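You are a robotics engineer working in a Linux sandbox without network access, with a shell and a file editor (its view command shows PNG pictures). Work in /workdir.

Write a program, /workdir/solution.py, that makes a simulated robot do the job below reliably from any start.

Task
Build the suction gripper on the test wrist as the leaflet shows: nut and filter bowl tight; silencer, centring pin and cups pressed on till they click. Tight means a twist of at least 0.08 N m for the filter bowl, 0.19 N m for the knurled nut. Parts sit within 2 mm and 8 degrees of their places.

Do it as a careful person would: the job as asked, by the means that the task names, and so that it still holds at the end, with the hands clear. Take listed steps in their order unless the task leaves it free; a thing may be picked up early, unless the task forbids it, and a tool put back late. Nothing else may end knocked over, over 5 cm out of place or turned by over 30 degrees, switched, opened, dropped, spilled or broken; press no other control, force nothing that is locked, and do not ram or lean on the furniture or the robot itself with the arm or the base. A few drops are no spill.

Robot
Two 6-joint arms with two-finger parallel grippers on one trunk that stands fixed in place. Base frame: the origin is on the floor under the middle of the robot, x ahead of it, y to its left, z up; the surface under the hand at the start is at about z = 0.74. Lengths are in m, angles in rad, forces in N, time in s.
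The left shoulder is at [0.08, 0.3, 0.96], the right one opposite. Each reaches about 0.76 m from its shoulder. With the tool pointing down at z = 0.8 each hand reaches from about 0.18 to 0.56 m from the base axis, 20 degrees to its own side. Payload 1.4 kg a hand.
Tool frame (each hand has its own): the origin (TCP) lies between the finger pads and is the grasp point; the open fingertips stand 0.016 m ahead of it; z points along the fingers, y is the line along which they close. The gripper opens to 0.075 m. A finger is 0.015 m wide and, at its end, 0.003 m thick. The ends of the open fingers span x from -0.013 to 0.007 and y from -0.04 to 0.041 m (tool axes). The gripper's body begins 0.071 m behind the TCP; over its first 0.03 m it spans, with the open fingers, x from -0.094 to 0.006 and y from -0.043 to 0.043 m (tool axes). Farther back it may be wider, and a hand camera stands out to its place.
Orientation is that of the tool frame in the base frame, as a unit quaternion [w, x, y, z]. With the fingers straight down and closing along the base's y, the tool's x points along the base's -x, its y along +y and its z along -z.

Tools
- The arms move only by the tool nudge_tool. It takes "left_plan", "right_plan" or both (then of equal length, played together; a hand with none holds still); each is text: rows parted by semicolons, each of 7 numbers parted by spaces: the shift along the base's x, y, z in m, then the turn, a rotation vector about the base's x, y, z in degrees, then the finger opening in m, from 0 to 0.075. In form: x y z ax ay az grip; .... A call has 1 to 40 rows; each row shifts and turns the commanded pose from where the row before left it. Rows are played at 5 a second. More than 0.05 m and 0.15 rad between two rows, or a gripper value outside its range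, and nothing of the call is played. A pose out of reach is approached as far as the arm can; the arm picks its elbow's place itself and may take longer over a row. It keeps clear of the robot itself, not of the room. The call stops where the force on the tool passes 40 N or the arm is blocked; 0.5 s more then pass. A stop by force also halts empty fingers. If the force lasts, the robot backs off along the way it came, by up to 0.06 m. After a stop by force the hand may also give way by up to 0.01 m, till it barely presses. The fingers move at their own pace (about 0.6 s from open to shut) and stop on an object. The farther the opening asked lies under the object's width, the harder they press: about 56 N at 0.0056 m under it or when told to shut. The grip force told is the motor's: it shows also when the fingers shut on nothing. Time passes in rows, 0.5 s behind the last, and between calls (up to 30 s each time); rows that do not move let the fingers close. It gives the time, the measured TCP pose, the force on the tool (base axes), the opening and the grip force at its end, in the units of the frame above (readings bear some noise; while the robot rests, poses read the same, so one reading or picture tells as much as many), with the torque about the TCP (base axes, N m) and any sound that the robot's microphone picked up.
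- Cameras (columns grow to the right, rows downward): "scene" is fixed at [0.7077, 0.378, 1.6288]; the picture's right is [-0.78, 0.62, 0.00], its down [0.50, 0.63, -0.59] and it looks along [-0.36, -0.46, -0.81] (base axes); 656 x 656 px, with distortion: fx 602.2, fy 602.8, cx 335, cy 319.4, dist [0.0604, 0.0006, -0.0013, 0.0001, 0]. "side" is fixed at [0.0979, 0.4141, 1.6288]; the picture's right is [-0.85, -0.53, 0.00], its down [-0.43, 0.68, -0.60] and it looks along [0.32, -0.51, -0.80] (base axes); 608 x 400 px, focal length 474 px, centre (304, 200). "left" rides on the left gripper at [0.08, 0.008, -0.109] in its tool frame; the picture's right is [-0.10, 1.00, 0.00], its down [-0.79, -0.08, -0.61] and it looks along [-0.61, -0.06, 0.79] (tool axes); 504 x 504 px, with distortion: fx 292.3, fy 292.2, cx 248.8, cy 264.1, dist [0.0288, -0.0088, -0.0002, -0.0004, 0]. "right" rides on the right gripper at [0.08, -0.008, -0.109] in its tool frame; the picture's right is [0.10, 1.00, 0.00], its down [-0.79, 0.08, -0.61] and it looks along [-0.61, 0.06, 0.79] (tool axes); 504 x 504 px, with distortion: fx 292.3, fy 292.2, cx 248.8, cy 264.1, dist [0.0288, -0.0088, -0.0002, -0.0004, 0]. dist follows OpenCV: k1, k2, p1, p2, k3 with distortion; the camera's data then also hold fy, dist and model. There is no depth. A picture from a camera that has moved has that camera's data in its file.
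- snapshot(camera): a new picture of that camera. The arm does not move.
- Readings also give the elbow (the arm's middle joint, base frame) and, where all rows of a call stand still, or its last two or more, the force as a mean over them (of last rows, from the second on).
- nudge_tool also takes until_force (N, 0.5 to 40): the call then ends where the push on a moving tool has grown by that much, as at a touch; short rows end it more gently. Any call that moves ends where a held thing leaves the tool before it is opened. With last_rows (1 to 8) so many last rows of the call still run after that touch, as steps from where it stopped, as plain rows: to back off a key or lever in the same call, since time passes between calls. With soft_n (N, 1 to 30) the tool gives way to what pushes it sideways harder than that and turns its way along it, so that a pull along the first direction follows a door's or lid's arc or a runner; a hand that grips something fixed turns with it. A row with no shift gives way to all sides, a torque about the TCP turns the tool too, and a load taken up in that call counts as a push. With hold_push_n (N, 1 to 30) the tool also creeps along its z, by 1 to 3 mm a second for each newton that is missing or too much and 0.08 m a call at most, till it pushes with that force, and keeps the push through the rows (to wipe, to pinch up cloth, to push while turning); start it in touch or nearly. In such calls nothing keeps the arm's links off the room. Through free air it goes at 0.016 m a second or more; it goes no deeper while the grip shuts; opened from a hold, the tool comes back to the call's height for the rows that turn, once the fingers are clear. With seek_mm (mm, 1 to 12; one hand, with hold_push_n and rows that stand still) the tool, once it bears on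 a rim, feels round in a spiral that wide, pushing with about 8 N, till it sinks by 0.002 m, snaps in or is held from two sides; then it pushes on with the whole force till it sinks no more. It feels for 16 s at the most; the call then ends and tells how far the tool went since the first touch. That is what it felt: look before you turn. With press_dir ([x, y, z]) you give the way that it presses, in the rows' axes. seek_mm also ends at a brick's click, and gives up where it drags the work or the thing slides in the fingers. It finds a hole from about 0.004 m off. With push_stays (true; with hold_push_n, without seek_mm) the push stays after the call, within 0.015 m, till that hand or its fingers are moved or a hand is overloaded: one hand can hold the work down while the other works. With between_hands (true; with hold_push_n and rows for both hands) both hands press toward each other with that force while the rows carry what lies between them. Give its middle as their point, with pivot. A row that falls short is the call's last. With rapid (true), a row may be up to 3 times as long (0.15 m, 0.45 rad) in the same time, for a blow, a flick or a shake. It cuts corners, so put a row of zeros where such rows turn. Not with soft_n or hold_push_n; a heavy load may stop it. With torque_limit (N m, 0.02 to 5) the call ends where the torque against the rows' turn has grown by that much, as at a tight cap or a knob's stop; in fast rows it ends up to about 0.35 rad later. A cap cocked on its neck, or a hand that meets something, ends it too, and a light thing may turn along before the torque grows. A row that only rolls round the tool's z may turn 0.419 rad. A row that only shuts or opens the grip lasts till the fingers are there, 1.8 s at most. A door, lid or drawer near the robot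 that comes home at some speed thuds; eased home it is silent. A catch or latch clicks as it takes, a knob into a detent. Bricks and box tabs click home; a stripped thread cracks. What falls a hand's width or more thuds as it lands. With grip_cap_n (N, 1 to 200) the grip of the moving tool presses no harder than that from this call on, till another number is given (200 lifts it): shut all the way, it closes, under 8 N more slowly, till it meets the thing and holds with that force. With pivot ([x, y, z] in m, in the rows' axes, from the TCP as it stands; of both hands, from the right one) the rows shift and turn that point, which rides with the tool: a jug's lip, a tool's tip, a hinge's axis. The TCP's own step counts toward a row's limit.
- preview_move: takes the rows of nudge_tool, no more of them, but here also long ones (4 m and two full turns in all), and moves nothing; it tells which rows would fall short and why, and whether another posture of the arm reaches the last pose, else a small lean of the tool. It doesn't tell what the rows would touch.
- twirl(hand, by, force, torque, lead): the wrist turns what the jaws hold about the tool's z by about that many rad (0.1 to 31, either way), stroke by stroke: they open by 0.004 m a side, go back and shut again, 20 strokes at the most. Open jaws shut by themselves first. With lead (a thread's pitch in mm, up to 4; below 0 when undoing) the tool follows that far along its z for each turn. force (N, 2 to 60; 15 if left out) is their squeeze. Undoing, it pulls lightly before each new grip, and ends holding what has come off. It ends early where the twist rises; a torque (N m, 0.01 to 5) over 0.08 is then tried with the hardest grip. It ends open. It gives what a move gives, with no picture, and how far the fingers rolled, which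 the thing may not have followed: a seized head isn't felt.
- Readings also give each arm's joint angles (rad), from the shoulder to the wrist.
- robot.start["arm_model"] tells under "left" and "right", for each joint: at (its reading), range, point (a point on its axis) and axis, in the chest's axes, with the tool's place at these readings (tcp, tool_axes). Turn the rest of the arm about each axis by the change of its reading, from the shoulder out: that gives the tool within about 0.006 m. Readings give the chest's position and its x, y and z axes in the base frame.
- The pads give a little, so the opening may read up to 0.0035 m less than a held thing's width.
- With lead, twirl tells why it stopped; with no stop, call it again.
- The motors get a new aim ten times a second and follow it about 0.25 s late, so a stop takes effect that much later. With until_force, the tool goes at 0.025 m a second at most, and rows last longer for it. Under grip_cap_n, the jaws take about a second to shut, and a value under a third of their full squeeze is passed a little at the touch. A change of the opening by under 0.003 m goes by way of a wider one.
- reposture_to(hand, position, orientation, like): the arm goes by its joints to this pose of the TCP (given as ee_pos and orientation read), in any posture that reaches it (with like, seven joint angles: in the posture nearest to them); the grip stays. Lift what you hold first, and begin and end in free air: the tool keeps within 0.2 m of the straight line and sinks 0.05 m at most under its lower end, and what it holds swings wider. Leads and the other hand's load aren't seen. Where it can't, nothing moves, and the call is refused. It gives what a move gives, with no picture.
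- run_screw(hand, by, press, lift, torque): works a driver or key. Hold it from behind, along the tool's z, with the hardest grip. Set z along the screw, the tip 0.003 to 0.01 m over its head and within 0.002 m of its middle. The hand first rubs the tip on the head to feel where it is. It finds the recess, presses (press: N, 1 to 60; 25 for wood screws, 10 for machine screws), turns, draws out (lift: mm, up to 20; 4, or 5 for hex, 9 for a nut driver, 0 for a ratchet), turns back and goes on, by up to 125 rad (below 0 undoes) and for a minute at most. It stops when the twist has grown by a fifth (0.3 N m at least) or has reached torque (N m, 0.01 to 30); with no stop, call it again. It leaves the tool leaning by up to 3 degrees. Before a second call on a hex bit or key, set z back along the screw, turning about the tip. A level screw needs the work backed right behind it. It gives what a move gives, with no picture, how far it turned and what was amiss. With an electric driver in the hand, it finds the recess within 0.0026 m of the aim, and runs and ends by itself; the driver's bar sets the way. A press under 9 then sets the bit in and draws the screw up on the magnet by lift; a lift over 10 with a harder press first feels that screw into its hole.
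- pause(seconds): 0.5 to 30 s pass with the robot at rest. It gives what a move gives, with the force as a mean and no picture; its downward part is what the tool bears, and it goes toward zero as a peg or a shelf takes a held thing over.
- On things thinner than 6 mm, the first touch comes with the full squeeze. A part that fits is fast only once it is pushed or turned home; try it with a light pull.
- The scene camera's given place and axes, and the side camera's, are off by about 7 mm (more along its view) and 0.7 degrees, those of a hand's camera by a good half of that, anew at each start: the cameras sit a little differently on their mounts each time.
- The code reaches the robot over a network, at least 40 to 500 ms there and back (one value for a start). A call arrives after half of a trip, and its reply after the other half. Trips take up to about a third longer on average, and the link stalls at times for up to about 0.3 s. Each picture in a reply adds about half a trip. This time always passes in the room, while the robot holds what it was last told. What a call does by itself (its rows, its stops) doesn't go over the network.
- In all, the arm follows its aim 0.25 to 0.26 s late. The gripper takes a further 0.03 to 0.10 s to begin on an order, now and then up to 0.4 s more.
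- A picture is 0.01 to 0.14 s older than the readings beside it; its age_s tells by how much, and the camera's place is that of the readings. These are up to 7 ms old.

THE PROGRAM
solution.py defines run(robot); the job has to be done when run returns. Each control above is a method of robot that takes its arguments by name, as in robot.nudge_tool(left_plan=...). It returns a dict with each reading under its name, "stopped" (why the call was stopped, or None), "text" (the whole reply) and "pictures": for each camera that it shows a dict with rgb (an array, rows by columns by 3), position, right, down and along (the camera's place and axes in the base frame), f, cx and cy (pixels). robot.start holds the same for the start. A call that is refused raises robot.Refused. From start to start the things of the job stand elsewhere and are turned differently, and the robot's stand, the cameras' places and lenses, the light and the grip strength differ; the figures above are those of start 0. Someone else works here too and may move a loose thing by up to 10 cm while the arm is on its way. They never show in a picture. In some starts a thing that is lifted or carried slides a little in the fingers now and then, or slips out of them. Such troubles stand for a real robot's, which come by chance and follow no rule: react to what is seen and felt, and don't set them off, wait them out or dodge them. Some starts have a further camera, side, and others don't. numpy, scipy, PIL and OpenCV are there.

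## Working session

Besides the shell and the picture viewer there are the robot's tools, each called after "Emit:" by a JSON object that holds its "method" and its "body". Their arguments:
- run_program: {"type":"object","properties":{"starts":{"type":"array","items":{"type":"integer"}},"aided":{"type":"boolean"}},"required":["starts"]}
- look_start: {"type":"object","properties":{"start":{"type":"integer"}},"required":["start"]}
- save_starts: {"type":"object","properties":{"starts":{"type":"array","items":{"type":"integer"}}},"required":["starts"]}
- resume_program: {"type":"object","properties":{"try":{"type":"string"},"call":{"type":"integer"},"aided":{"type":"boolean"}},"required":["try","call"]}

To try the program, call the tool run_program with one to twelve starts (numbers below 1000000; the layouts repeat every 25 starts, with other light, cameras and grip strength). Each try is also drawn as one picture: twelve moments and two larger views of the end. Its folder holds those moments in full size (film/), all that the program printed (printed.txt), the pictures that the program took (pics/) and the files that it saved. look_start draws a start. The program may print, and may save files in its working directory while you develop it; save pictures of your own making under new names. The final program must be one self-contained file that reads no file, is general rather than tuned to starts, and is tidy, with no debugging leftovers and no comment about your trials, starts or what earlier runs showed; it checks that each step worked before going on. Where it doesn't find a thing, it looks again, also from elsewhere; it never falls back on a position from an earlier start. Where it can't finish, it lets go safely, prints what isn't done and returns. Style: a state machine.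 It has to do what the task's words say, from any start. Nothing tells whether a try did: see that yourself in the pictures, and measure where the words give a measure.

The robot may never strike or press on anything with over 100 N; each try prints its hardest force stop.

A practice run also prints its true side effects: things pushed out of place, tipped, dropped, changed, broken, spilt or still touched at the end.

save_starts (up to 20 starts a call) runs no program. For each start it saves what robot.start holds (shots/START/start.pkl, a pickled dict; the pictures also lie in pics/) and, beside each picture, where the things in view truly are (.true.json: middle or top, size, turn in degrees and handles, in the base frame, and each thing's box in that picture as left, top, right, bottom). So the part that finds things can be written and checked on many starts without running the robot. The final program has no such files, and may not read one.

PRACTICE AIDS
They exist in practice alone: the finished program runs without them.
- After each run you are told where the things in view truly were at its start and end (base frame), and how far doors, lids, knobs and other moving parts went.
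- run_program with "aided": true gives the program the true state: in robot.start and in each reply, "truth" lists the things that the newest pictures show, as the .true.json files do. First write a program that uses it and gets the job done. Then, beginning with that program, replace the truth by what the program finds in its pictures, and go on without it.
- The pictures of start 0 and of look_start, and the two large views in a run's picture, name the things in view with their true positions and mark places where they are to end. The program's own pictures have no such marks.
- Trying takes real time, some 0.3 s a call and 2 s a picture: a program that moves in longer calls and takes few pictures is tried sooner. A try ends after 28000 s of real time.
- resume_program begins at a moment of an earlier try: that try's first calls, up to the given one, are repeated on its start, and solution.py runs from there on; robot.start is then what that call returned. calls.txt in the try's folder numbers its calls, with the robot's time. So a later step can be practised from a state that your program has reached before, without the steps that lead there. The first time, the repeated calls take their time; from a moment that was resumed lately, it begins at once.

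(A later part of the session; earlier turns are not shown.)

```bash
cd /workdir; cat src/60_arm.py src/75_seats.py src/80_cell.py
```

```text
# ---------------------------------------------------------------- driving an arm

WIDE_OPEN, CLEAR = 0.075, 0.03
STIFFNESS = np.array([80.0, 80.0, 80.0, 10.0, 10.0, 10.0])
JOINT_JUMP = 0.004
SHOULDER = np.eye(6)[1]
BLOCKED_LAG = np.array([18, 22, 22, 30, 30, 30]) * 0.001


def read_pose(reply, side):
    w, x, y, z = reply[side + "_orientation"]
    return frame(reply[side + "_ee_pos"], Rotation.from_quat([x, y, z, w]).as_matrix())


def base_step(pose, other):
    """Shift and turn from one pose to the other, in base axes."""
    return np.r_[other[:3, 3] - pose[:3, 3], rotation_vector(other[:3, :3] @ pose[:3, :3].T)]


def eased(rows):
    even = np.arange(1, rows + 1) / rows
    return (1 - np.cos(np.pi * even)) * 0.35 + 0.3 * even


class Stopped(Trouble):
    """The robot ended a move early."""


class Friction:
    """For each joint, the middle and half the width of the band within which its aim doesn't move it, and how far
    its small steps scatter."""

    def __init__(self):
        self.band = np.c_[[0, -3, -3, 0, 0, 0], [7, 23, 14, 18, 13, 13]] * 0.001
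        self.covariance = np.tile(np.diag([0.005, 0.004]) ** 2, (6, 1, 1))
        self.scatter = np.full(6, 0.4 * JOINT_JUMP)

    def overshot(self, by):
        self.scatter = np.maximum(0.8 * self.scatter, np.maximum(0.4 * by, 0.4 * JOINT_JUMP))

    def lead(self, signs):
        return self.band[:, 0] + signs * self.band[:, 1]

    def drift(self, amount):
        self.covariance += amount * np.diag([0.003, 0.0015]) ** 2

    def learn(self, lags, signs):
        """Takes in the lags of the joints that have just come to rest in free air."""
        for joint in np.flatnonzero(signs):
            rates, covariance = np.array([1, signs[joint]]), self.covariance[joint]
            gain = covariance @ rates / (rates @ covariance @ rates + 0.002 ** 2)
            self.band[joint] += gain * np.clip(lags[joint] - rates @ self.band[joint], -0.015, 0.015)
            covariance -= np.outer(gain, rates @ covariance)
        self.band[:, 1] = np.maximum(self.band[:, 1], 0.002)


class Arm:
    """Plays joint paths. The aim runs ahead of each moving joint by what its friction takes."""

    def __init__(self, robot, world, side):
        self.robot, self.side, self.chain = robot, side, Chain(robot.start, side)
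        tool = read_pose(robot.start, side)
        self.aim = self.chain.solve(tool)[0]
        self.hand = Hand(world, self.chain, self.aim)
        self.mount = inverse(tool) @ Picture(robot.start["pictures"][side]).pose
        self.camera = Body(world, None, self.hand, self.mount, spread((2, 2.2, 4.5), 0.25))
        self.semblance, self.friction = Semblance(world), Friction()
        self.grip, self.load, self.span, self.touching, self.clicked = WIDE_OPEN, None, 0.0, False, False
        self.read(robot.start)
        self.reset_aim()

    @property
    def joints(self):
        return self.hand.joints

    @property
    def lag(self):
        return self.aim - self.joints - self.sag(self.joints)

    @property
    def blocked(self):
        """Whether more than friction holds a joint back."""
        return (np.abs(self.lag - self.friction.lead(0)) - self.friction.band[:, 1] > BLOCKED_LAG).any()

    def sag(self, joints):
        """How far the aim must lie off the joints to bear the load."""
        return self.chain.rates(joints)[2] / STIFFNESS * self.load.kind.weight if self.load else 0.0

    def read(self, reply):
        self.reply, self.opening = reply, reply[self.side + "_opening"]
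        self.listen(reply)
        self.hand.shape = hand_shape(round(self.opening / MM, 1), camera=False)
        self.hand.move(self.chain.solve(read_pose(reply, self.side))[0])
        return reply

    def listen(self, reply):
        heard = [line for line in reply.get("text", "").splitlines() if line.startswith("heard")]
        self.clicked |= any("snap" in line or "click" in line for line in heard)
        return reply

    def reset_aim(self):
        """Makes the place where the arm rests its aim again; after a stop, the aim isn't known."""
        reply = self.read(self.robot.pause(seconds=0.5))
        self.aim = self.joints
        with contextlib.suppress(self.robot.Refused):
            self.read(self.robot.reposture_to(hand=self.side, position=reply[self.side + "_ee_pos"],
                                              orientation=reply[self.side + "_orientation"],
                                              like=reply[self.side + "_joint angles"]))

    def picture(self):
        picture = Picture(self.listen(self.robot.snapshot(camera=self.side))["pictures"][self.side])
        self.hand.move(self.chain.solve(picture.pose @ inverse(self.mount))[0])
        return picture

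    def play(self, aims, grips=None, touching=False, **options):
        """Sends the aims as rows, in as many calls as it takes."""
        rows, last = [], self.aim
        for aim, grip in zip(aims, np.broadcast_to(self.grip if grips is None else grips, len(aims))):
            step = base_step(self.chain.pose(last), self.chain.pose(aim))
            parts = int(max(np.linalg.norm(step[:3]) / 0.048, np.linalg.norm(step[3:]) / 0.145)
                        / (3 if options.get("rapid") else 1)) + 1
            rows += [np.r_[step[:3] / parts, step[3:] / parts / DEG, grip]] * parts
            last, self.grip = aim, grip
        self.aim = last
        for first in range(0, len(rows), 40):
            plan = "; ".join(" ".join(f"{value:.7f}" for value in row) for row in rows[first:first + 40])
            reply = self.read(self.robot.nudge_tool(**{self.side + "_plan": plan}, **options))
            if reply["stopped"] or "out of reach" in reply["text"]:
                self.reset_aim()
                self.hand.strain(3)
                self.touching = True
                raise Stopped(reply["stopped"] or f"the {self.side} arm fell short")
        if touching or self.touching:
            self.hand.strain(3 if touching else 1)
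        self.touching = touching
        return self.reply

    def leading(self, path):
        """The aims that make the joints follow a path of readings, and the way in which each last moves."""
        aims, last, signs = [], self.joints, np.zeros(6)
        rest = np.clip(self.lag, self.friction.lead(-1), self.friction.lead(1))
        for joints in path:
            signs = np.where(np.abs(joints - last) < 2e-5, signs, np.sign(joints - last))
            aims.append(joints + self.sag(joints) + np.where(signs, self.friction.lead(signs), rest))
            last = joints
        return np.array(aims), signs

    def follow(self, path, force=0.0, touching=False, **options):
        """Moves along a path. A downward force on the load grows evenly on the way."""
        start, (aims, signs) = self.joints, self.leading(path)
        if force:
            rates = self.chain.rates(self.joints, self.load.pose[:3, 3] if self.load else None)
            aims = aims - np.outer(np.linspace(0, force, len(aims) + 1)[1:], rates[2] / STIFFNESS)
        self.play(list(aims) + [aims[-1]], touching=touching or force > 0, **options)
        self.friction.drift(min(np.abs(self.joints - start).sum(), 1) + 0.05)
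        if not self.touching:
            ran = signs * (self.joints - np.vstack([start, path])[-7:][0]) > JOINT_JUMP
            self.friction.learn(self.lag, signs * ran)

    def legs(self, stations, speed=1.0):
        """Rows of joints that pass the stations, slowing at each."""
        path, last = [], self.joints
        for station in stations:
            poses = self.chain.pose(np.linspace(last, station, 5))
            steps = np.array([base_step(a, b) for a, b in zip(poses, poses[1:])])
            length = max(np.linalg.norm(steps[:, :3], axis=1).sum() / 0.032,
                         np.linalg.norm(steps[:, 3:], axis=1).sum() / 0.1, np.abs(station - last).max() / 0.13)
            path += list(last + eased(int(length / speed) + 2)[:, None] * (station - last))
            last = station
        return path

    def line(self, pose, pace=0.012):
        """Rows of joints that take the tool straight to the pose."""
        start = self.hand.pose
        step = base_step(start, pose)
        shares = eased(int(max(np.linalg.norm(step[:3]) / pace, np.linalg.norm(step[3:]) / (5 * pace))) + 2)
        poses = np.array([frame(start[:3, 3] + s * step[:3], rotation(s * step[3:]) @ start[:3, :3]) for s in shares])
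        joints, room = self.hand.solve(poses)
        if room[-1] < 0.01:
            raise Trouble("a place is out of reach")
        return list(joints + shares[:, None] * (self.hand.joints_for(pose) - joints[-1]))

    def clear_of(self, pose):
        """The pose a little higher or, where that is out of reach, a little back along the fingers."""
        raised = shifted(pose, UP * CLEAR)
        return raised if self.hand.solve(raised)[1] > JOINT_ROOM else pose @ frame(-UP * CLEAR)

    def inch(self, step, rows=3, **options):
        """Moves some joints by a small step and leaves the others alone."""
        signs = np.sign(step)
        edge = self.joints + self.sag(self.joints) + self.friction.lead(signs)
        edge = np.where(signs * (edge - self.aim) > 0, edge, self.aim)
        self.play([edge + step * min(k / rows, 1) for k in range(rows + 2)], **options)

    def miss(self, pose, point):
        """Shift of a point of the tool and turn that are still needed to reach the pose, in base axes."""
        return np.r_[apply(pose, point) - apply(self.hand.pose, point), base_step(self.hand.pose, pose)[3:]]

    def trim(self, pose, point, allowed, tries=4):
        """Brings a point of the tool to its place within the allowed errors, with as few joints as will do it."""
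        for _ in range(tries):
            miss = self.miss(pose, point) / allowed
            if np.linalg.norm(miss) < 1 or self.blocked:
                break
            rates = self.chain.rates(self.joints, apply(self.hand.pose, point)) / allowed[:, None]
            choices = []
            for used in list(itertools.product((0, 1), repeat=6))[1:]:
                step = np.linalg.lstsq(rates * used, miss, rcond=1e-6)[0] * used
                scatter = np.where(np.abs(step) < JOINT_JUMP, 1.5, 1) * self.friction.scatter * used
                choices.append((((miss - rates @ step) ** 2).sum() + ((rates * scatter) ** 2).sum(), step))
            step = min(choices, key=lambda choice: choice[0])[1]
            goal = self.joints + step - (self.hand.bend(self.joints + 2 * step) - self.hand.bent) * (step != 0)
            self.inch(goal - self.joints)
            self.friction.overshot((self.joints - goal) * np.sign(step))

    def relax(self, opening=None):
        """Takes all strain out of the arm, then moves the fingers."""
        aim = self.joints + self.friction.lead(0)
        self.play([self.aim + share * (aim - self.aim) for share in (0.5, 1, 1)])
        if opening is not None:
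            self.set_grip(opening)

    def set_grip(self, opening, **options):
        self.play([self.aim], opening, touching=self.touching, **options)
# ---------------------------------------------------------------- the leaflet

STUD_TOP = 145
APPROACH = 0.016


class Seat:
    """A part's place in the gripper, on the part of a base seat or on the test wrist.

    Heights are in mm over the foot of the test wrist: the final one, the gates, where the part's underside meets a pin
    or a hole's rim on the way down, and the one at which it is let go to drop or to be screwed the rest of the way.
    """

    def __init__(self, kind, height, gates, base=None, at=(0, 0), loose=None, lead=0.0, torque=0.0, clicks=False):
        self.kind, self.base, self.lead, self.torque, self.clicks = kind, base, lead * MM, torque, clicks
        self.height, self.loose, self.gates = height * MM, (loose or height) * MM, np.array(gates) * MM
        self.local = frame(np.r_[np.array(at) * MM, self.height - (base.height if base else 0)])
        self.nominal = base.nominal @ self.local if base else self.local
        self.rest, self.rise = self.loose if torque else self.height, self.gates[0] - self.loose + APPROACH
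        self.part, self.done = None, False


def leaflet():
    """The seats in the order in which they are filled."""
    coupling = Seat(COUPLING, 55, [STUD_TOP, 62.7], loose=56.5)
    ejector = Seat(EJECTOR, 67, [STUD_TOP, 74], coupling)
    element = Seat(ELEMENT, 94.5, [110.8], ejector, FILTER_PLACE)
    cartridge = Seat(CARTRIDGE, 75.3, [89], ejector, NOZZLE_PLACE)
    bowl = Seat(BOWL, 89, [114.5], ejector, FILTER_PLACE, loose=94, lead=1.5, torque=0.08)
    silencer = Seat(SILENCER, 89, [105], cartridge, clicks=True)
    manifold = Seat(MANIFOLD, 89, [STUD_TOP, 96], ejector)
    stems = [Seat(STEM, 91, [101], manifold, place) for place in STEM_PLACES]
    keeper = Seat(KEEPER, 104.4, [STUD_TOP, 126], manifold)
    nut = Seat(NUT, 112, [STUD_TOP], loose=120, lead=1.25, torque=0.19)
    cups = [Seat(CUP, 127, [135.5], stem, clicks=True) for stem in stems]
    pin = Seat(PIN, 137, [STUD_TOP], clicks=True)
    return [coupling, ejector, element, cartridge, bowl, silencer, manifold, *stems, keeper, nut, pin, *cups]
# ---------------------------------------------------------------- seeing

GONE, SEEN, FOUND, PLAIN = 0.22, 0.36, 0.41, 0.46
NEAR = 0.37
ROUGH = [RACK, BOARD]
RACK_PLACE = (0.214, 0.02, 0)


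class Cell:
    """The robot at its bench, and what its hand cameras tell of the things on it."""

    def __init__(self, robot):
        self.robot, self.world = robot, World()
        self.arms = [Arm(robot, self.world, side) for side in ("left", "right")]
        self.wrist, self.toppled, self.hints = None, set(), []
        for arm in self.arms:
            self.see_fingers(arm, Picture(robot.start["pictures"][arm.side]))

    def bodies(self, kind):
        return [body for body in self.world.things() if body.kind is kind]

    def loose(self, kind=None):
        """The parts that stand or lie on the table, the surest first."""
        return sorted((body for body in self.world.things() if body.parent is self.world.table
                       and body.kind in ([kind] if kind else PARTS)), key=lambda body: -body.merit - body.sure)

    def missing(self):
        return [kind for kind in PARTS if sum(body.sure for body in self.bodies(kind)) < kind.count]

    def unsure(self):
        """The loose parts that are worth another look."""
        return [part for part in self.loose() if part.visits < 2 and (not part.sure or part.right_way < 0.8)]

    def forget(self, body):
        body.known = False
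        if body.sure:
            self.toppled.add(body.kind)
            self.hints.append(np.r_[body.pose[:2, 3], TABLE])

    def screens(self, arm, without=None):
        view = inverse(arm.camera.pose)
        return [(body.shape, view @ body.pose) for body in self.world.things() + [other.hand for other in self.arms]
                if body is not without]

    def see_fingers(self, arm, picture):
        fit = find(picture, [(arm.hand.shape, np.eye(4))], *self.world.expect(arm.hand, arm.camera),
                   self.screens(arm, arm.hand))
        if fit.support > 0.58:
            self.world.learn(arm.hand, arm.camera, fit)

    def see(self, arm, picture, body, slip=None):
        """Fits a known body in the picture: True if it is there, False if not, None if the picture can't tell.

        slip is the covariance of a step that it may or may not have made.
        """
        seen = arm.semblance if body is arm.load else body
        guess, covariance = self.world.expect(seen, arm.camera)
        if picture.shows(apply(guess, body.shape.corners)).mean() < 0.1:
            return None
        model, screens = [(body.shape, np.eye(4))], self.screens(arm, body)
        fit = find(picture, model, guess, covariance, screens)
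        if slip is not None:
            other = find(picture, model, guess, covariance + slip, screens, most=3)
            if other.support > max(fit.support + 0.06, SEEN) and other.count > 0.7 * fit.count:
                body.doubt(slip)
                fit = other
        body.fit = fit
        if fit.count < 30:
            return None
        if fit.support < SEEN or fit.weakest < GONE or fit.surprise > 30:
            return False
        self.world.learn(seen, arm.camera, fit, trusted=body.kind not in ROUGH)
        return True

    def review(self, arm, picture, body):
        """Sees a landmark, and keeps count of whether a loose part is still where it was."""
        there = self.see(arm, picture, body)
        if there is None or body not in self.loose():
            return
        if there:
            body.sure, body.hits, body.merit = True, min(body.hits + 1, 3), 0.7 * body.merit + 0.3 * body.fit.support
            if body.kind in self.toppled & PLAIN_TUBES.keys() and body.fit.support > PLAIN:
                self.tell_ends(picture, body)
        elif np.linalg.norm(body.fit.pose[:3, 3]) < NEAR and body.fit.count > 70:
            body.hits -= 4 if body.fit.support < GONE else 1
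            if body.hits < 0:
                self.forget(body)

    def tell_ends(self, picture, tube):
        """Adds up what pictures say about which end of a tube is which."""
        evidence = tube.right_way + right_way_round(picture, tube.kind, tube.fit.pose)
        if evidence < 0:
            self.place(tube.kind, tube.local @ tube.kind.flip, 1, tube)
        tube.right_way = min(abs(evidence), 2)

    def look(self, arm, part=None, slip=None, also=(), search=False):
        """Takes a picture and fits the landmarks in it, then the part. Tells of the part as see does."""
        self.picture = picture = arm.picture()
        marks = [body for body in self.world.things() if body is not part and (
            search if body.kind in ROUGH else body.parent is self.world.table or body.seat and body.kind.period or body in also)]
        marks.sort(key=lambda body: (body.kind is not WRIST and not body.sure, body.kind in ROUGH, -body.shape.size))
        for body in marks:
            self.review(arm, picture, body)
        there = part and self.see(arm, picture, part, slip)
        if search:
            self.discover_fixtures(arm)
        if search and self.wrist:
            self.discover(arm)
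        return there

    def on_bench(self, x, y):
        """Whether a loose part may be there: beside the test wrist, and not under the leaflet."""
        free = (np.abs(x - self.wrist.local[0, 3] + 0.02) < 0.3) & (np.abs(y - self.wrist.local[1, 3] - 0.025) < 0.405)
        for board in self.bodies(BOARD):
            across, back, _ = apply(inverse(board.local), np.stack([x.ravel(), y.ravel(), 0 * x.ravel()], 1)).T
            free &= ((np.abs(across) > 0.216) | (back < -0.005)).reshape(x.shape)
        return free

    def search(self, arm, region, distance):
        view, rates = self.world.relation(self.world.table, arm.camera)
        return Search(self.picture, view, rates @ self.world.covariance @ rates.T, self.screens(arm), region, distance)

    def discover_fixtures(self, arm):
        """Searches the last picture for the test wrist, with the rack bolted down beside it, and the leaflet behind."""
        if not self.wrist:
            self.wrist = self.discover_fixture(arm, WRIST, lambda x, y: (x > 0.25) & (x < 0.7), 0.55)
            if not self.wrist:
                return
            Body(self.world, RACK, self.wrist, frame(RACK_PLACE), spread((6, 6, 0.2), (0.1, 0.1, 1)))
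        ahead, left = self.wrist.local[:2, 3]
        if not self.bodies(BOARD):
            self.discover_fixture(arm, BOARD, lambda x, y: (np.abs(x - ahead - 0.2) < 0.12) & (np.abs(y - left) < 0.2), 0.8)

    def discover_fixture(self, arm, kind, region, distance):
        search = self.search(arm, region, distance)
        for pose in search.propose(templates_of(kind)[0]):
            body = self.place(kind, pose, 30)
            fit = find(self.picture, [(body.shape, np.eye(4))], *self.world.expect(body, arm.camera), search.screens, 4)
            body.known = fit.weakest > FOUND and fit.count > 0.5 * len(kind.shape.edges)
            if body.known:
                self.world.learn(body, arm.camera, fit, trusted=False)
                return body

    def discover(self, arm):
        """Searches the last picture for what is missing, large things first, and for what looks like it."""
        missing = self.missing()
        if not missing:
            return
        search = self.search(arm, self.on_bench, NEAR)
        small = [kind for kind in PARTS if not kind.period and (kind in missing or kind.colour in ("white", "steel"))]
        for kinds in ([kind for kind in missing if kind.period], small):
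            finds = [Find(search, template, pose) for kind in kinds
                     for template in templates_of(kind)[:None if kind in self.toppled and kind in missing else 1]
                     for pose in search.propose(template)]
            for found in sorted(finds, key=lambda found: -found.merit - 0.02 * stands(found.pose)):
                if found.merit > FOUND and (found.cover & search.free).sum() > 0.4 * found.cover.sum():
                    body = self.place(found.kind, found.pose, 30)
                    fit = Fit(self.picture, [(body.shape, np.eye(4))], *self.world.expect(body, arm.camera),
                              search.screens, found.fitted, (1.3, 0.9))
                    self.world.learn(body, arm.camera, fit, trusted=False)
                    body.merit, search.free = found.merit, search.free & ~found.cover

    def place(self, kind, pose, doubt, body=None):
        """A body at a pose on the table, within doubt (mm). Beside a fixture it may rest on that."""
        if not body:
            spares = [node for node in self.world.nodes if isinstance(node, Body) and not node.known]
            body = spares[0] if spares else Body(self.world, kind, None, pose, np.zeros((6, 6)))
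            body.sure, body.hits, body.visits = False, 0, 0
        beside = kind not in FIXTURES and any(
            other.shape.distance(apply(inverse(other.pose) @ self.world.table.pose @ pose, kind.shape.corners)).min() < 0.004
            for other in self.bodies(WRIST) + self.bodies(RACK))
        lying = abs(pose[2, 2]) < 0.95
        tilt = 12 if lying and beside else 1 if lying else 0.15
        pose = kind.settled(pose) if lying and not beside else pose
        errors = spread((doubt, doubt, 3 if beside else 0.2), (tilt, tilt, 1.5 + doubt / 4))
        body.kind, body.seat, body.right_way = kind, None, float(kind not in self.toppled & PLAIN_TUBES.keys())
        body.put(self.world.table, pose, about(kind.shape.middle * UP, in_own_axes(pose, errors)))
        return body
```

```bash
cd /workdir; cat src/70_plan.py src/87_screw.py
```

```text
# ---------------------------------------------------------------- planning grasps and ways

PAD = np.array([-1.0, 0.0, 10.0]) * MM
TIPS = np.c_[[FINGER_FAR[0], FINGER_NEAR[0]], [0, 0], [FINGER_Z[0]] * 2] * MM
OVERHANGS = np.array([(-0.102, 0, -0.053, 1), (0.11, 0, -0.097, 1)])
TIP_CLEARANCE = 1.5 * MM
FINGER_GAPS = ((7 * MM, 0.0), (4 * MM, 1.0))
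RELEASE_GAP = 3 * MM
HOVER = 0.04
SIGHT = unit(np.array([-0.3, 0.0, 1.0]))
SNAG_REACH = np.r_[0.025, 0.025, 0.2, [14 * DEG] * 3]
LYING_SWAY = 25 * DEG
RELAY_COST, EASY, FAR_FROM_DONE = 0.3, 2.0, 12.0


def grasp_frame(yaw, tilt, height):
    """The tool in a part's frame. With the part upright, the lowest corner of the fingers is at height."""
    axes = rotation(UP * yaw) @ rotation((0, -tilt, 0)) @ DOWNWARD
    return frame(UP * (height - ((TIPS - PAD) @ axes.T)[:, 2].min()) - axes @ PAD, axes)


class Obstacles:
    """What the hand and its load must keep clear of, as things stand now. Things not yet seen may be unseen high.
    Snags are tool poses at which something has gone wrong."""

    def __init__(self, world, wrist, without=(), unseen=0.0, further=(), snags=()):
        self.table, self.snags = world.table.pose[2, 3] + unseen, snags
        self.bodies = [(body.shape, body.pose) for body in world.things()
                       if body not in without and not isinstance(body.parent, Hand)] + list(further)
        self.middles = np.array([apply(pose, shape.middle) for shape, pose in self.bodies]).reshape(-1, 3)
        self.sizes = np.array([shape.size for shape, _ in self.bodies])
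        self.tops = [apply(pose, shape.corners)[:, 2].max() for shape, pose in self.bodies]
        self.wrist = wrist.pose[:3, 3] if wrist else None

    def room(self, points):
        """Distance of points from the neighbouring station."""
        if self.wrist is None:
            return 1.0
        _, y, z = (points - self.wrist).T
        return np.maximum(0.45 - y, z - 0.08).min()

    def gap(self, shape, pose, enough=0.02, floor=0.0):
        """Distance of the shape at this pose from the nearest obstacle. For fingertips the table is lower by floor."""
        corners = apply(pose, shape.corners)
        lowest = corners[:, 2].min()
        gap = min(enough, (corners[:, 2] + floor * (shape.corners[:, 2] > -0.02)).min() - self.table, self.room(corners))
        back = inverse(pose)
        near = shape.distance(apply(back, self.middles)) - self.sizes if self.bodies else []
        for (other, place), top, distance in zip(self.bodies, self.tops, near):
            if distance < gap and lowest - top < gap:
                gap = min(gap, shape.distance(apply(back @ place, other.skin)).min(),
                          other.distance(apply(inverse(place), corners)).min())
        return gap


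def way_gap(arm, obstacles, first, last, opening):
    """The least distance from obstacles along a straight joint move; it may be as near as at either end."""
    ends = arm.chain.pose(np.array([first, last]))
    count = int(np.linalg.norm(base_step(*ends) * (1, 1, 1, 0.13, 0.13, 0.13)) / 0.014) + 3
    path = np.linspace(first, last, count)
    gaps = np.minimum(arm.chain.trunk_gap(path) + 0.012, 0.03)
    for k, pose in enumerate(arm.hand.poses_at(path)):
        gaps[k] = obstacles.gap(hand_shape(round(opening / MM)), pose, gaps[k])
        if arm.load:
            gaps[k] = obstacles.gap(arm.load.kind.shape, pose @ arm.load.local, gaps[k])
    return gaps


def find_way(arm, obstacles, goal, opening):
    """Joint stations that lead to the goal clear of everything, by as short a detour as will do."""
    def detours(joints):
        pose = arm.chain.pose(joints)
        inward = unit((arm.chain.root - pose[:3, 3]) * (1, 1, 0))
        found = [(0.0, joints)]
        for lift, pull in itertools.product((0.03, 0.06, 0.1, 0.14, 0.19, 0.24), (0, 0.025, 0.06, 0.12, 0.2)):
            station, room = arm.chain.solve(shifted(pose, UP * lift + inward * pull))
            if room > JOINT_ROOM:
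                found.append((lift + 0.7 * pull, station))
        return found

    @functools.lru_cache(None)
    def shortfall(first, last):
        gaps = way_gap(arm, obstacles, np.array(first), np.array(last), opening)
        wanted = np.full(len(gaps), 0.022)
        ramp = 0.002 * np.arange(len(gaps)) - 0.002
        if first == here:
            wanted = np.minimum(wanted, gaps[0] + ramp)
        if last == there:
            wanted = np.minimum(wanted, gaps[-1] + ramp[::-1])
        return max(0.0, (wanted - gaps).max())

    here, there = tuple(arm.joints), tuple(goal)
    pairs = sorted(itertools.product(detours(arm.joints), detours(goal)), key=lambda pair: pair[0][0] + pair[1][0])
    best = (np.inf, None)
    for (_, first), (_, second) in pairs:
        stations = list(dict.fromkeys([here, tuple(first), tuple(second), there]))
        legs = list(zip(stations, stations[1:]))
        worst = 0.0
        for leg in legs[:1] + legs[:0:-1]:
            if worst < best[0]:
                worst = max(worst, shortfall(*leg))
        if worst < best[0]:
            best = (worst, [np.array(station) for station in stations[1:]])
        if worst == 0:
            break
    return best


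def reach_cost(arm, poses, rise):
    """What it costs the arm to take each tool pose and to rise from it; infinite where it can't."""
    poses = np.asarray(poses)
    joints, room = arm.hand.solve(poses)
    raised = poses.copy()
    raised[..., 2, 3] += rise
    room = np.minimum(room, arm.hand.solve(raised)[1])
    cost = 0.25 * joints[..., 5] ** 2 + 0.5 * (joints[..., 4] - np.pi / 2) ** 2 + 0.04 / np.maximum(room, 0.01)
    cost = cost + 3 * np.maximum(np.abs(joints[..., 0]) - 0.9, 0)
    over_table = ((poses[..., 2, :] @ OVERHANGS.T).min(-1) > TABLE) & (np.abs(poses[..., 2, 1]) < 0.3)
    return np.where((room > JOINT_ROOM + 0.02) & over_table, cost, np.inf)


def best_view(arms, obstacles, point, distance, turn=0.0):
    """The arm (rather the first) and tool pose for a look at the point, from about turn off the arm's own side."""
    choices = []
    for rank, arm in enumerate(arms):
        bearing = np.arctan2(*(point - arm.chain.root)[1::-1])
        turns, tilts = (grid.ravel() * DEG for grid in np.meshgrid(np.arange(-90, 91, 15), np.arange(-10, 41, 5)))
        poses = np.tile(np.eye(4), (len(turns), 1, 1))
        poses[:, :3, :3] = turn_about(2, bearing + turns) @ turn_about(1, -tilts) @ DOWNWARD
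        poses[:, :3, 3] = point - poses[:, :3, :3] @ (arm.mount[:3, 3] + distance * SIGHT)
        costs = reach_cost(arm, poses, 0.0) + ((tilts - 0.25) / 0.3) ** 2 + 3 * (turns - turn) ** 2 + 0.5 * rank
        choices += [(cost, arm, pose) for cost, pose in zip(costs, poses) if cost < np.inf]
    for _, arm, pose in sorted(choices, key=lambda choice: choice[0]):
        if obstacles.gap(hand_shape(round(arm.opening / MM)), pose, 0.03) > 0.02:
            return arm, pose
    return None, None


@functools.lru_cache(None)
def upright_grasps(kind, inverted):
    """Candidate grasps of a part on its foot or on its head, as tool poses in its frame, and their costs."""
    yaws = np.arange(0, 2 * np.pi - 0.1, kind.square or 15 * DEG)
    base, heights, tilts = (kind.flip, [kind.inverted], range(-40, 51, 5)) if inverted else (np.eye(4), kind.heights, range(-20, 51, 5))
    choices = list(itertools.product(yaws, tilts, enumerate(heights)))
    return (np.array([base @ grasp_frame(yaw, tilt * DEG, height) for yaw, tilt, (_, height) in choices]),
            np.array([((tilt - 12) / (40 if inverted else 22)) ** 2 + 0.8 * rank for _, tilt, (rank, _) in choices]))


def lying_grasps(kind, pose):
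    """The same for a round part on its side. The fingers close level, across it or on its ends, just over the table."""
    up, floor = pose[2, :3], apply(pose, kind.shape.corners)[:, 2].min()
    grasps, costs = [], []
    for side, tilt in itertools.product((-1, 1), np.arange(-40, 51, 5) * DEG):
        across = grasp_frame(np.arctan2(-side * up[1], -side * up[0]), tilt + side * lean_of(pose), kind.heights[0])
        axes = pose[:3, :3].T @ grasp_frame(np.arctan2(pose[1, 2], pose[0, 2]) + side * np.pi / 2, tilt, 0)[:3, :3]
        for grasp, extra in ((across, 0.0), (frame(kind.shape.middle * UP - axes @ PAD, axes), 2.0)):
            lack = floor + TIP_CLEARANCE - apply(pose @ grasp, TIPS)[:, 2].min()
            grasps.append(shifted(grasp, max(lack, 0) * up * (1, 1, 0) / (up[:2] @ up[:2])))
            costs.append(((tilt - 5 * DEG) / (40 * DEG)) ** 2 + extra)
    return np.array(grasps), np.array(costs)


def grasps_of(kind, pose):
    return upright_grasps(kind, pose[2, 2] < 0) if abs(pose[2, 2]) > 0.95 else lying_grasps(kind, pose)


def endwise(grasp):
    return abs(grasp[2, 1]) > 0.7


def span(kind, grasp):
    """How far the part holds the fingers apart."""
    return kind.shape.height if endwise(grasp) else kind.width


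def holds_of(kind, grasps):
    """The different ways in which the grasps hold a part, and which of them each gives. A round part is spun about its
    axis so that the fingers close along its y or, if they hold its ends, point along its x."""
    yaws = [np.arctan2(-grasp[1, 2], grasp[0, 2]) if endwise(grasp) else np.arctan2(*grasp[:2, 1]) for grasp in grasps]
    spun = grasps if kind.period else np.array([frame(yaw=yaw) for yaw in yaws]) @ grasps
    _, first, which = np.unique(spun.round(5) + 0.0, axis=0, return_index=True, return_inverse=True)
    return spun[first], which.ravel()


def cheapest(costs, further, limit=np.inf, most=None):
    """The least sum under the limit of a cost and a further one that takes long to find, and its index."""
    best = (limit, None)
    for index in np.argsort(costs)[:most]:
        if costs[index] < best[0] and (cost := costs[index] + further(index)) < best[0]:
            best = (cost, index)
    return best


def alike(kind, pose):
    """The poses that look the same as this one."""
    return np.array([pose @ frame(yaw=yaw) for yaw in np.arange(0, 2 * np.pi - 0.1, kind.period or 15 * DEG)])


def cramp(obstacles, kind, pose, grasp, gap):
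    """A cost for how near the hand, opened round a part at this pose, comes to other things; infinite if too near."""
    tool = pose @ grasp
    clear = obstacles.gap(hand_shape(round((span(kind, grasp) + 2 * gap) / MM)), tool, 0.01, 0.012)
    snags = sum(np.linalg.norm(base_step(snag, tool) / SNAG_REACH) < 1 for snag in obstacles.snags)
    return (0.01 - clear) * 150 + 1.5 * snags if clear > 0.001 else np.inf


class Move:
    """One carry of a part: by which arm, with what grasp and opening, to what pose, and whether that is its seat."""

    def __init__(self, cost=np.inf, arm=None, grasp=None, opening=None, goal=None):
        self.cost, self.arm, self.grasp, self.opening, self.goal, self.home = cost, arm, grasp, opening, goal, False


class Carry:
    """Plans how to move one part, from the table or as a hand holds it."""

    def __init__(self, arms, obstacles, part):
        self.arms, self.obstacles, self.kind, self.start = arms, obstacles, part.kind, part.pose
        self.holder = next((arm for arm in arms if arm.load is part), None)
        if self.holder:
            self.grasps = inverse(part.local)[None]
            self.costs = [np.array([0.0 if arm is self.holder else np.inf]) for arm in arms]
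        else:
            self.grasps, costs = grasps_of(part.kind, part.pose)
            self.costs = [costs + reach_cost(arm, part.pose @ self.grasps, HOVER) for arm in arms]
        self.holds, self.which = holds_of(self.kind, self.grasps)
        self.taking = functools.lru_cache(None)(self.taking)

    def taking(self, index):
        """What it costs to get the fingers round the part with a grasp, and their opening."""
        if self.holder:
            return 0.0, None
        grasp = self.grasps[index]
        return min((cramp(self.obstacles, self.kind, self.start, grasp, gap) + extra,
                    min(span(self.kind, grasp) + 2 * gap, WIDE_OPEN)) for gap, extra in FINGER_GAPS)

    def pick(self, costs, limit=np.inf):
        return cheapest(costs, lambda index: self.taking(index)[0], limit)

    def least(self):
        """The cost of the cheapest grasp."""
        return self.pick(np.min(self.costs, axis=0))[0]

    def placing(self, hold, goals, costs, limit):
        return cheapest(costs, lambda k: cramp(self.obstacles, self.kind, goals[k], hold, RELEASE_GAP), limit, 24)

    def to(self, goals, rise, extras=0.0, limit=np.inf):
        """The cheapest move to one of the goals, each of which costs extras more."""
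        options, best = [], Move(limit)
        for arm, costs in zip(self.arms, self.costs):
            able = np.unique(self.which[costs < limit])
            for h, ends in zip(able, extras + reach_cost(arm, goals @ self.holds[able, None], rise)):
                options.append((arm, self.holds[h], np.where(self.which == h, costs, np.inf), ends))
        for arm, hold, starts, ends in sorted(options, key=lambda option: option[2].min() + option[3].min()):
            if starts.min() + ends.min() >= best.cost:
                break
            first, g = self.pick(starts, best.cost - ends.min())
            second, k = (None, None) if g is None else self.placing(hold, goals, ends, best.cost - first)
            if k is not None:
                best = Move(first + second, arm, self.grasps[g], self.taking(g)[1], goals[k] @ hold @ inverse(self.grasps[g]))
        return best

    def spots(self, rest):
        """Frames on the table with room for the part, and a cost for how crowded each is. One that may roll needs more."""
        obstacles, upright = self.obstacles, abs(rest[2, 2]) > 0.99
        x, y = (grid.ravel() for grid in np.meshgrid(np.arange(-0.21, 0.03, 0.02), np.arange(-0.32, 0.33, 0.02)))
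        spots = np.c_[x, y, 0 * x] + np.r_[obstacles.wrist[:2], obstacles.table]
        clear = np.min([shape.distance(apply(inverse(pose), spots + UP * 0.005)) for shape, pose in obstacles.bodies], 0)
        clear = np.minimum(clear, np.hypot(x, y) - 0.09)
        clear = clear - self.kind.shape.radius if upright else np.min([clear, x + 0.24, 0.32 - abs(y)], 0) - 2 * self.kind.shape.size
        free = clear > min(0.012, np.sort(clear)[-3])
        yaws = [0.0] if upright and not self.kind.period else np.arange(0, (self.kind.period or 2 * np.pi) - 0.1, 15 * DEG)
        return (np.array([frame(spot, yaw=yaw) for spot in spots[free] for yaw in yaws]),
                np.repeat(25 * np.maximum(0.045 - clear[free], 0), len(yaws)))

    def releases(self, rest):
        """The poses on a spot from which the part sinks into the rest, and their costs. A toppled one may lean."""
        kind = self.kind
        turns = alike(kind, rest)[::1 if kind.period else 2 if abs(rest[2, 2]) > 0.99 else 12]
        sway = (kind.sway if stands(rest) else LYING_SWAY) * (self.holds[:, 2, 2].max() > -0.7 and abs(rest[2, 2] + 1) > 0.01)
        leans = sorted({-sway, 0.0, sway})
        return (np.array([grounded(kind.shape, turn @ frame(axes=rotation((0, lean, 0)))) for turn in turns for lean in leans]),
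                np.tile(0.7 * (np.array(leans) != 0), len(turns)))

    def ranked_stops(self, rest, goals, rise):
        """The best poses to set the part down in, with the cost of the move from there to one of the goals."""
        grasps, costs = grasps_of(self.kind, rest)
        (holds, which), (spots, crowding) = holds_of(self.kind, grasps), self.spots(rest)
        stops, onward, taken = spots @ rest, np.full(len(spots), FAR_FROM_DONE), np.zeros(len(spots), int)
        for arm in self.arms:
            for h, ends in enumerate(reach_cost(arm, goals @ holds[:, None], rise)):
                group = np.flatnonzero(which == h)
                end, k = self.placing(holds[h], goals, ends + costs[group[0]], onward.max())
                for g in group if k is not None else ():
                    cost = end + reach_cost(arm, stops @ grasps[g], HOVER)
                    onward, taken = np.minimum(onward, cost), np.where(cost < onward, g, taken)
        extras = onward + crowding + RELAY_COST
        keep = np.argsort(extras)[:400]
        if not stands(rest):
            extras[keep] += [min(cramp(self.obstacles, self.kind, stops[k], grasps[taken[k]], 7 * MM), 9) for k in keep]
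        releases, costs = self.releases(rest)
        return (spots[keep, None] @ releases).reshape(-1, 4, 4), (extras[keep, None] + costs).ravel()

    def best(self, goals, rise, may_seat):
        """The next move toward one of the goals: straight there, to a stop on the table, or for want of that to one
        where the part lies on its side or stands on its head."""
        move = self.to(goals, rise) if may_seat else Move()
        move.home = True
        for rest in self.kind.rests:
            if move.cost > EASY:
                stops, extras = self.ranked_stops(rest, goals, rise)
                relay = self.to(stops, HOVER, extras, move.cost)
                move, goals, rise = relay if relay.arm else move, stops[::5], HOVER
            if move.arm:
                break
        return move
# ---------------------------------------------------------------- screwing

TURN_GAP = 6 * MM
TURN_STEP = 10 * DEG
RUNNING_TWIST, SPARE_TWIST, WRIST_FRICTION = 0.25, 0.3, 0.08


class Screwing:
    """Turns a part that sits on its thread, stroke by stroke. The hand goes round the part's own axis."""

    def __init__(self, bench, seat):
        self.bench, self.seat, self.part = bench, seat, seat.part
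        self.opening = self.part.kind.width + 2 * TURN_GAP
        self.arm, self.grasp, self.sweep, self.entry = self.longest_stroke(bench.arms)

    @property
    def left(self):
        """The thread's length that is still to go."""
        return self.part.local[2, 3] - self.seat.local[2, 3]

    @property
    def angle(self):
        """How far the hand stands clockwise from the start of its stroke."""
        return wrap(-yaw_of(self.arm.hand.pose @ inverse(self.grasp)) - self.sweep / 2) + self.sweep / 2

    @property
    def twist(self):
        """The torque with which the part resists."""
        return self.arm.reply[self.arm.side + "_wrist_torque"][2]

    def tool(self, angle):
        return frame(self.part.pose[:3, 3], yaw=-angle) @ self.grasp

    def longest_stroke(self, arms):
        """The arm and the first grasp with which the hand gets the farthest round the part, that angle, and the one at
        which the hand has the most room to come and go."""
        kind, obstacles, best = self.part.kind, self.bench.obstacles(self.part), (0,)
        top, yaws = frame(self.part.pose[:3, 3]), np.arange(17, -18, -1) * TURN_STEP
        bottom = shifted(top, -UP * self.left)
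        for arm, tilt in itertools.product(arms, np.arange(0, 46, 5) * DEG):
            grasps = np.array([grasp_frame(yaw, tilt, kind.heights[0]) for yaw in yaws])
            free = np.minimum(arm.hand.solve(top @ grasps)[1], arm.hand.solve(bottom @ grasps)[1]) > JOINT_ROOM + 0.03
            if free.sum() - 5 * tilt <= best[0]:
                continue
            free[free] = [cramp(obstacles, kind, bottom, grasp, TURN_GAP) < 1.2 for grasp in grasps[free]]
            room = arm.hand.solve(np.array([arm.clear_of(pose) for pose in top @ grasps]))[1]
            for run in np.split(np.arange(len(yaws)), np.flatnonzero(np.diff(free)) + 1):
                if free[run[0]] and len(run) > max(3, best[0] + 5 * tilt) and room[run].max() > JOINT_ROOM:
                    entry = np.argmax(np.minimum(room[run], 0.2) - 0.01 * np.abs(yaws[run] - yaws[run].mean()))
                    best = (len(run) - 5 * tilt, arm, grasps[run[0]], (len(run) - 1) * TURN_STEP, entry * TURN_STEP)
        if not best[0]:
            raise Trouble(f"no hand has room to turn the {kind.name}")
        return best[1:]

    def arc(self, angle, pace):
        """Rows of joints that take the hand round to the angle, by about pace a row."""
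        hand, start = self.arm.hand, self.angle
        shares = eased(int(abs(angle - start) / pace) + 2)
        poses = np.array([self.tool(start + share * (angle - start)) for share in shares])
        joints = hand.solve(poses)[0]
        first, last = self.arm.joints - hand.solve(self.tool(start))[0], hand.joints_for(poses[-1]) - joints[-1]
        return list(joints + np.outer((1 - shares) ** 3, first) + np.outer(shares, last))

    def run(self):
        arm = self.arm
        self.bench.use(arm)
        self.bench.travel(arm, arm.clear_of(self.tool(self.entry)), self.opening)
        self.bench.look(arm, self.part)
        arm.follow(arm.line(self.tool(self.entry), 0.006))
        strokes = int(1.5 * (self.seat.loose - self.seat.height) / self.seat.lead * 2 * np.pi / self.sweep) + 3
        tight = any(not self.stroke() and self.tighten() for _ in range(strokes))
        arm.follow(self.arc(self.entry, 9 * DEG))
        self.bench.lift()
        if not tight:
            raise Trouble(f"the {self.part.kind.name} doesn't get tight")

    def stroke(self):
        """Turns the part as far as the hand can; False if it resisted."""
        self.take_hold(0.0)
        self.turn(self.angle + DEG, DEG)
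        near = self.left < 1.5 * MM + self.seat.lead
        free = self.turn(self.sweep, 7 * DEG, torque_limit=RUNNING_TWIST * (1 if near else 2)) and self.twist < RUNNING_TWIST
        self.release()
        return free

    def tighten(self):
        """Leads the hand on by an angle that the soft wrist turns into a known twist. The part is tight if it bears
        that three times running, at the end of its thread."""
        self.take_hold(max(self.sweep / 2 - 0.3, 0))
        twists, borne = [], 0.0
        while len(twists) < 3 or len(twists) < 9 and 0.04 < borne < self.seat.torque + 0.08:
            self.turn(self.angle + (self.seat.torque + SPARE_TWIST) / STIFFNESS[5], 0.02)
            twists.append(self.twist - WRIST_FRICTION)
            borne = np.mean(twists[-3:])
        self.release()
        return borne > self.seat.torque + 0.02 and self.left < SEAT_SLACK

    def take_hold(self, angle):
        arm = self.arm
        arm.follow(self.arc(angle, 9 * DEG))
        self.bench.look(arm, self.part, spread((0.01, 0.01, 1.5), 0.01))
        arm.trim(self.tool(angle), PAD, 1.5 * GRASP_ERRORS, 2)
        arm.relax(0.0)
        if abs(arm.opening - self.part.kind.width) > 4 * MM:
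            raise Trouble(f"the fingers missed the {self.part.kind.name}")

    def release(self):
        self.arm.relax(self.opening)
        self.bench.unsettle()

    def turn(self, angle, pace, **options):
        """Turns on to the angle; False if the twist ended that early."""
        start = self.angle
        try:
            self.arm.follow(self.arc(angle, pace), force=1.5, **options)
        except Stopped:
            return False
        finally:
            advance = max(self.angle - start, 0) / (2 * np.pi) * self.seat.lead
            self.part.local = shifted(self.part.local, -UP * min(advance, max(self.left, 0)))
            self.part.doubt(spread((0, 0, 0.25 * advance / MM), 0))
        return True
```

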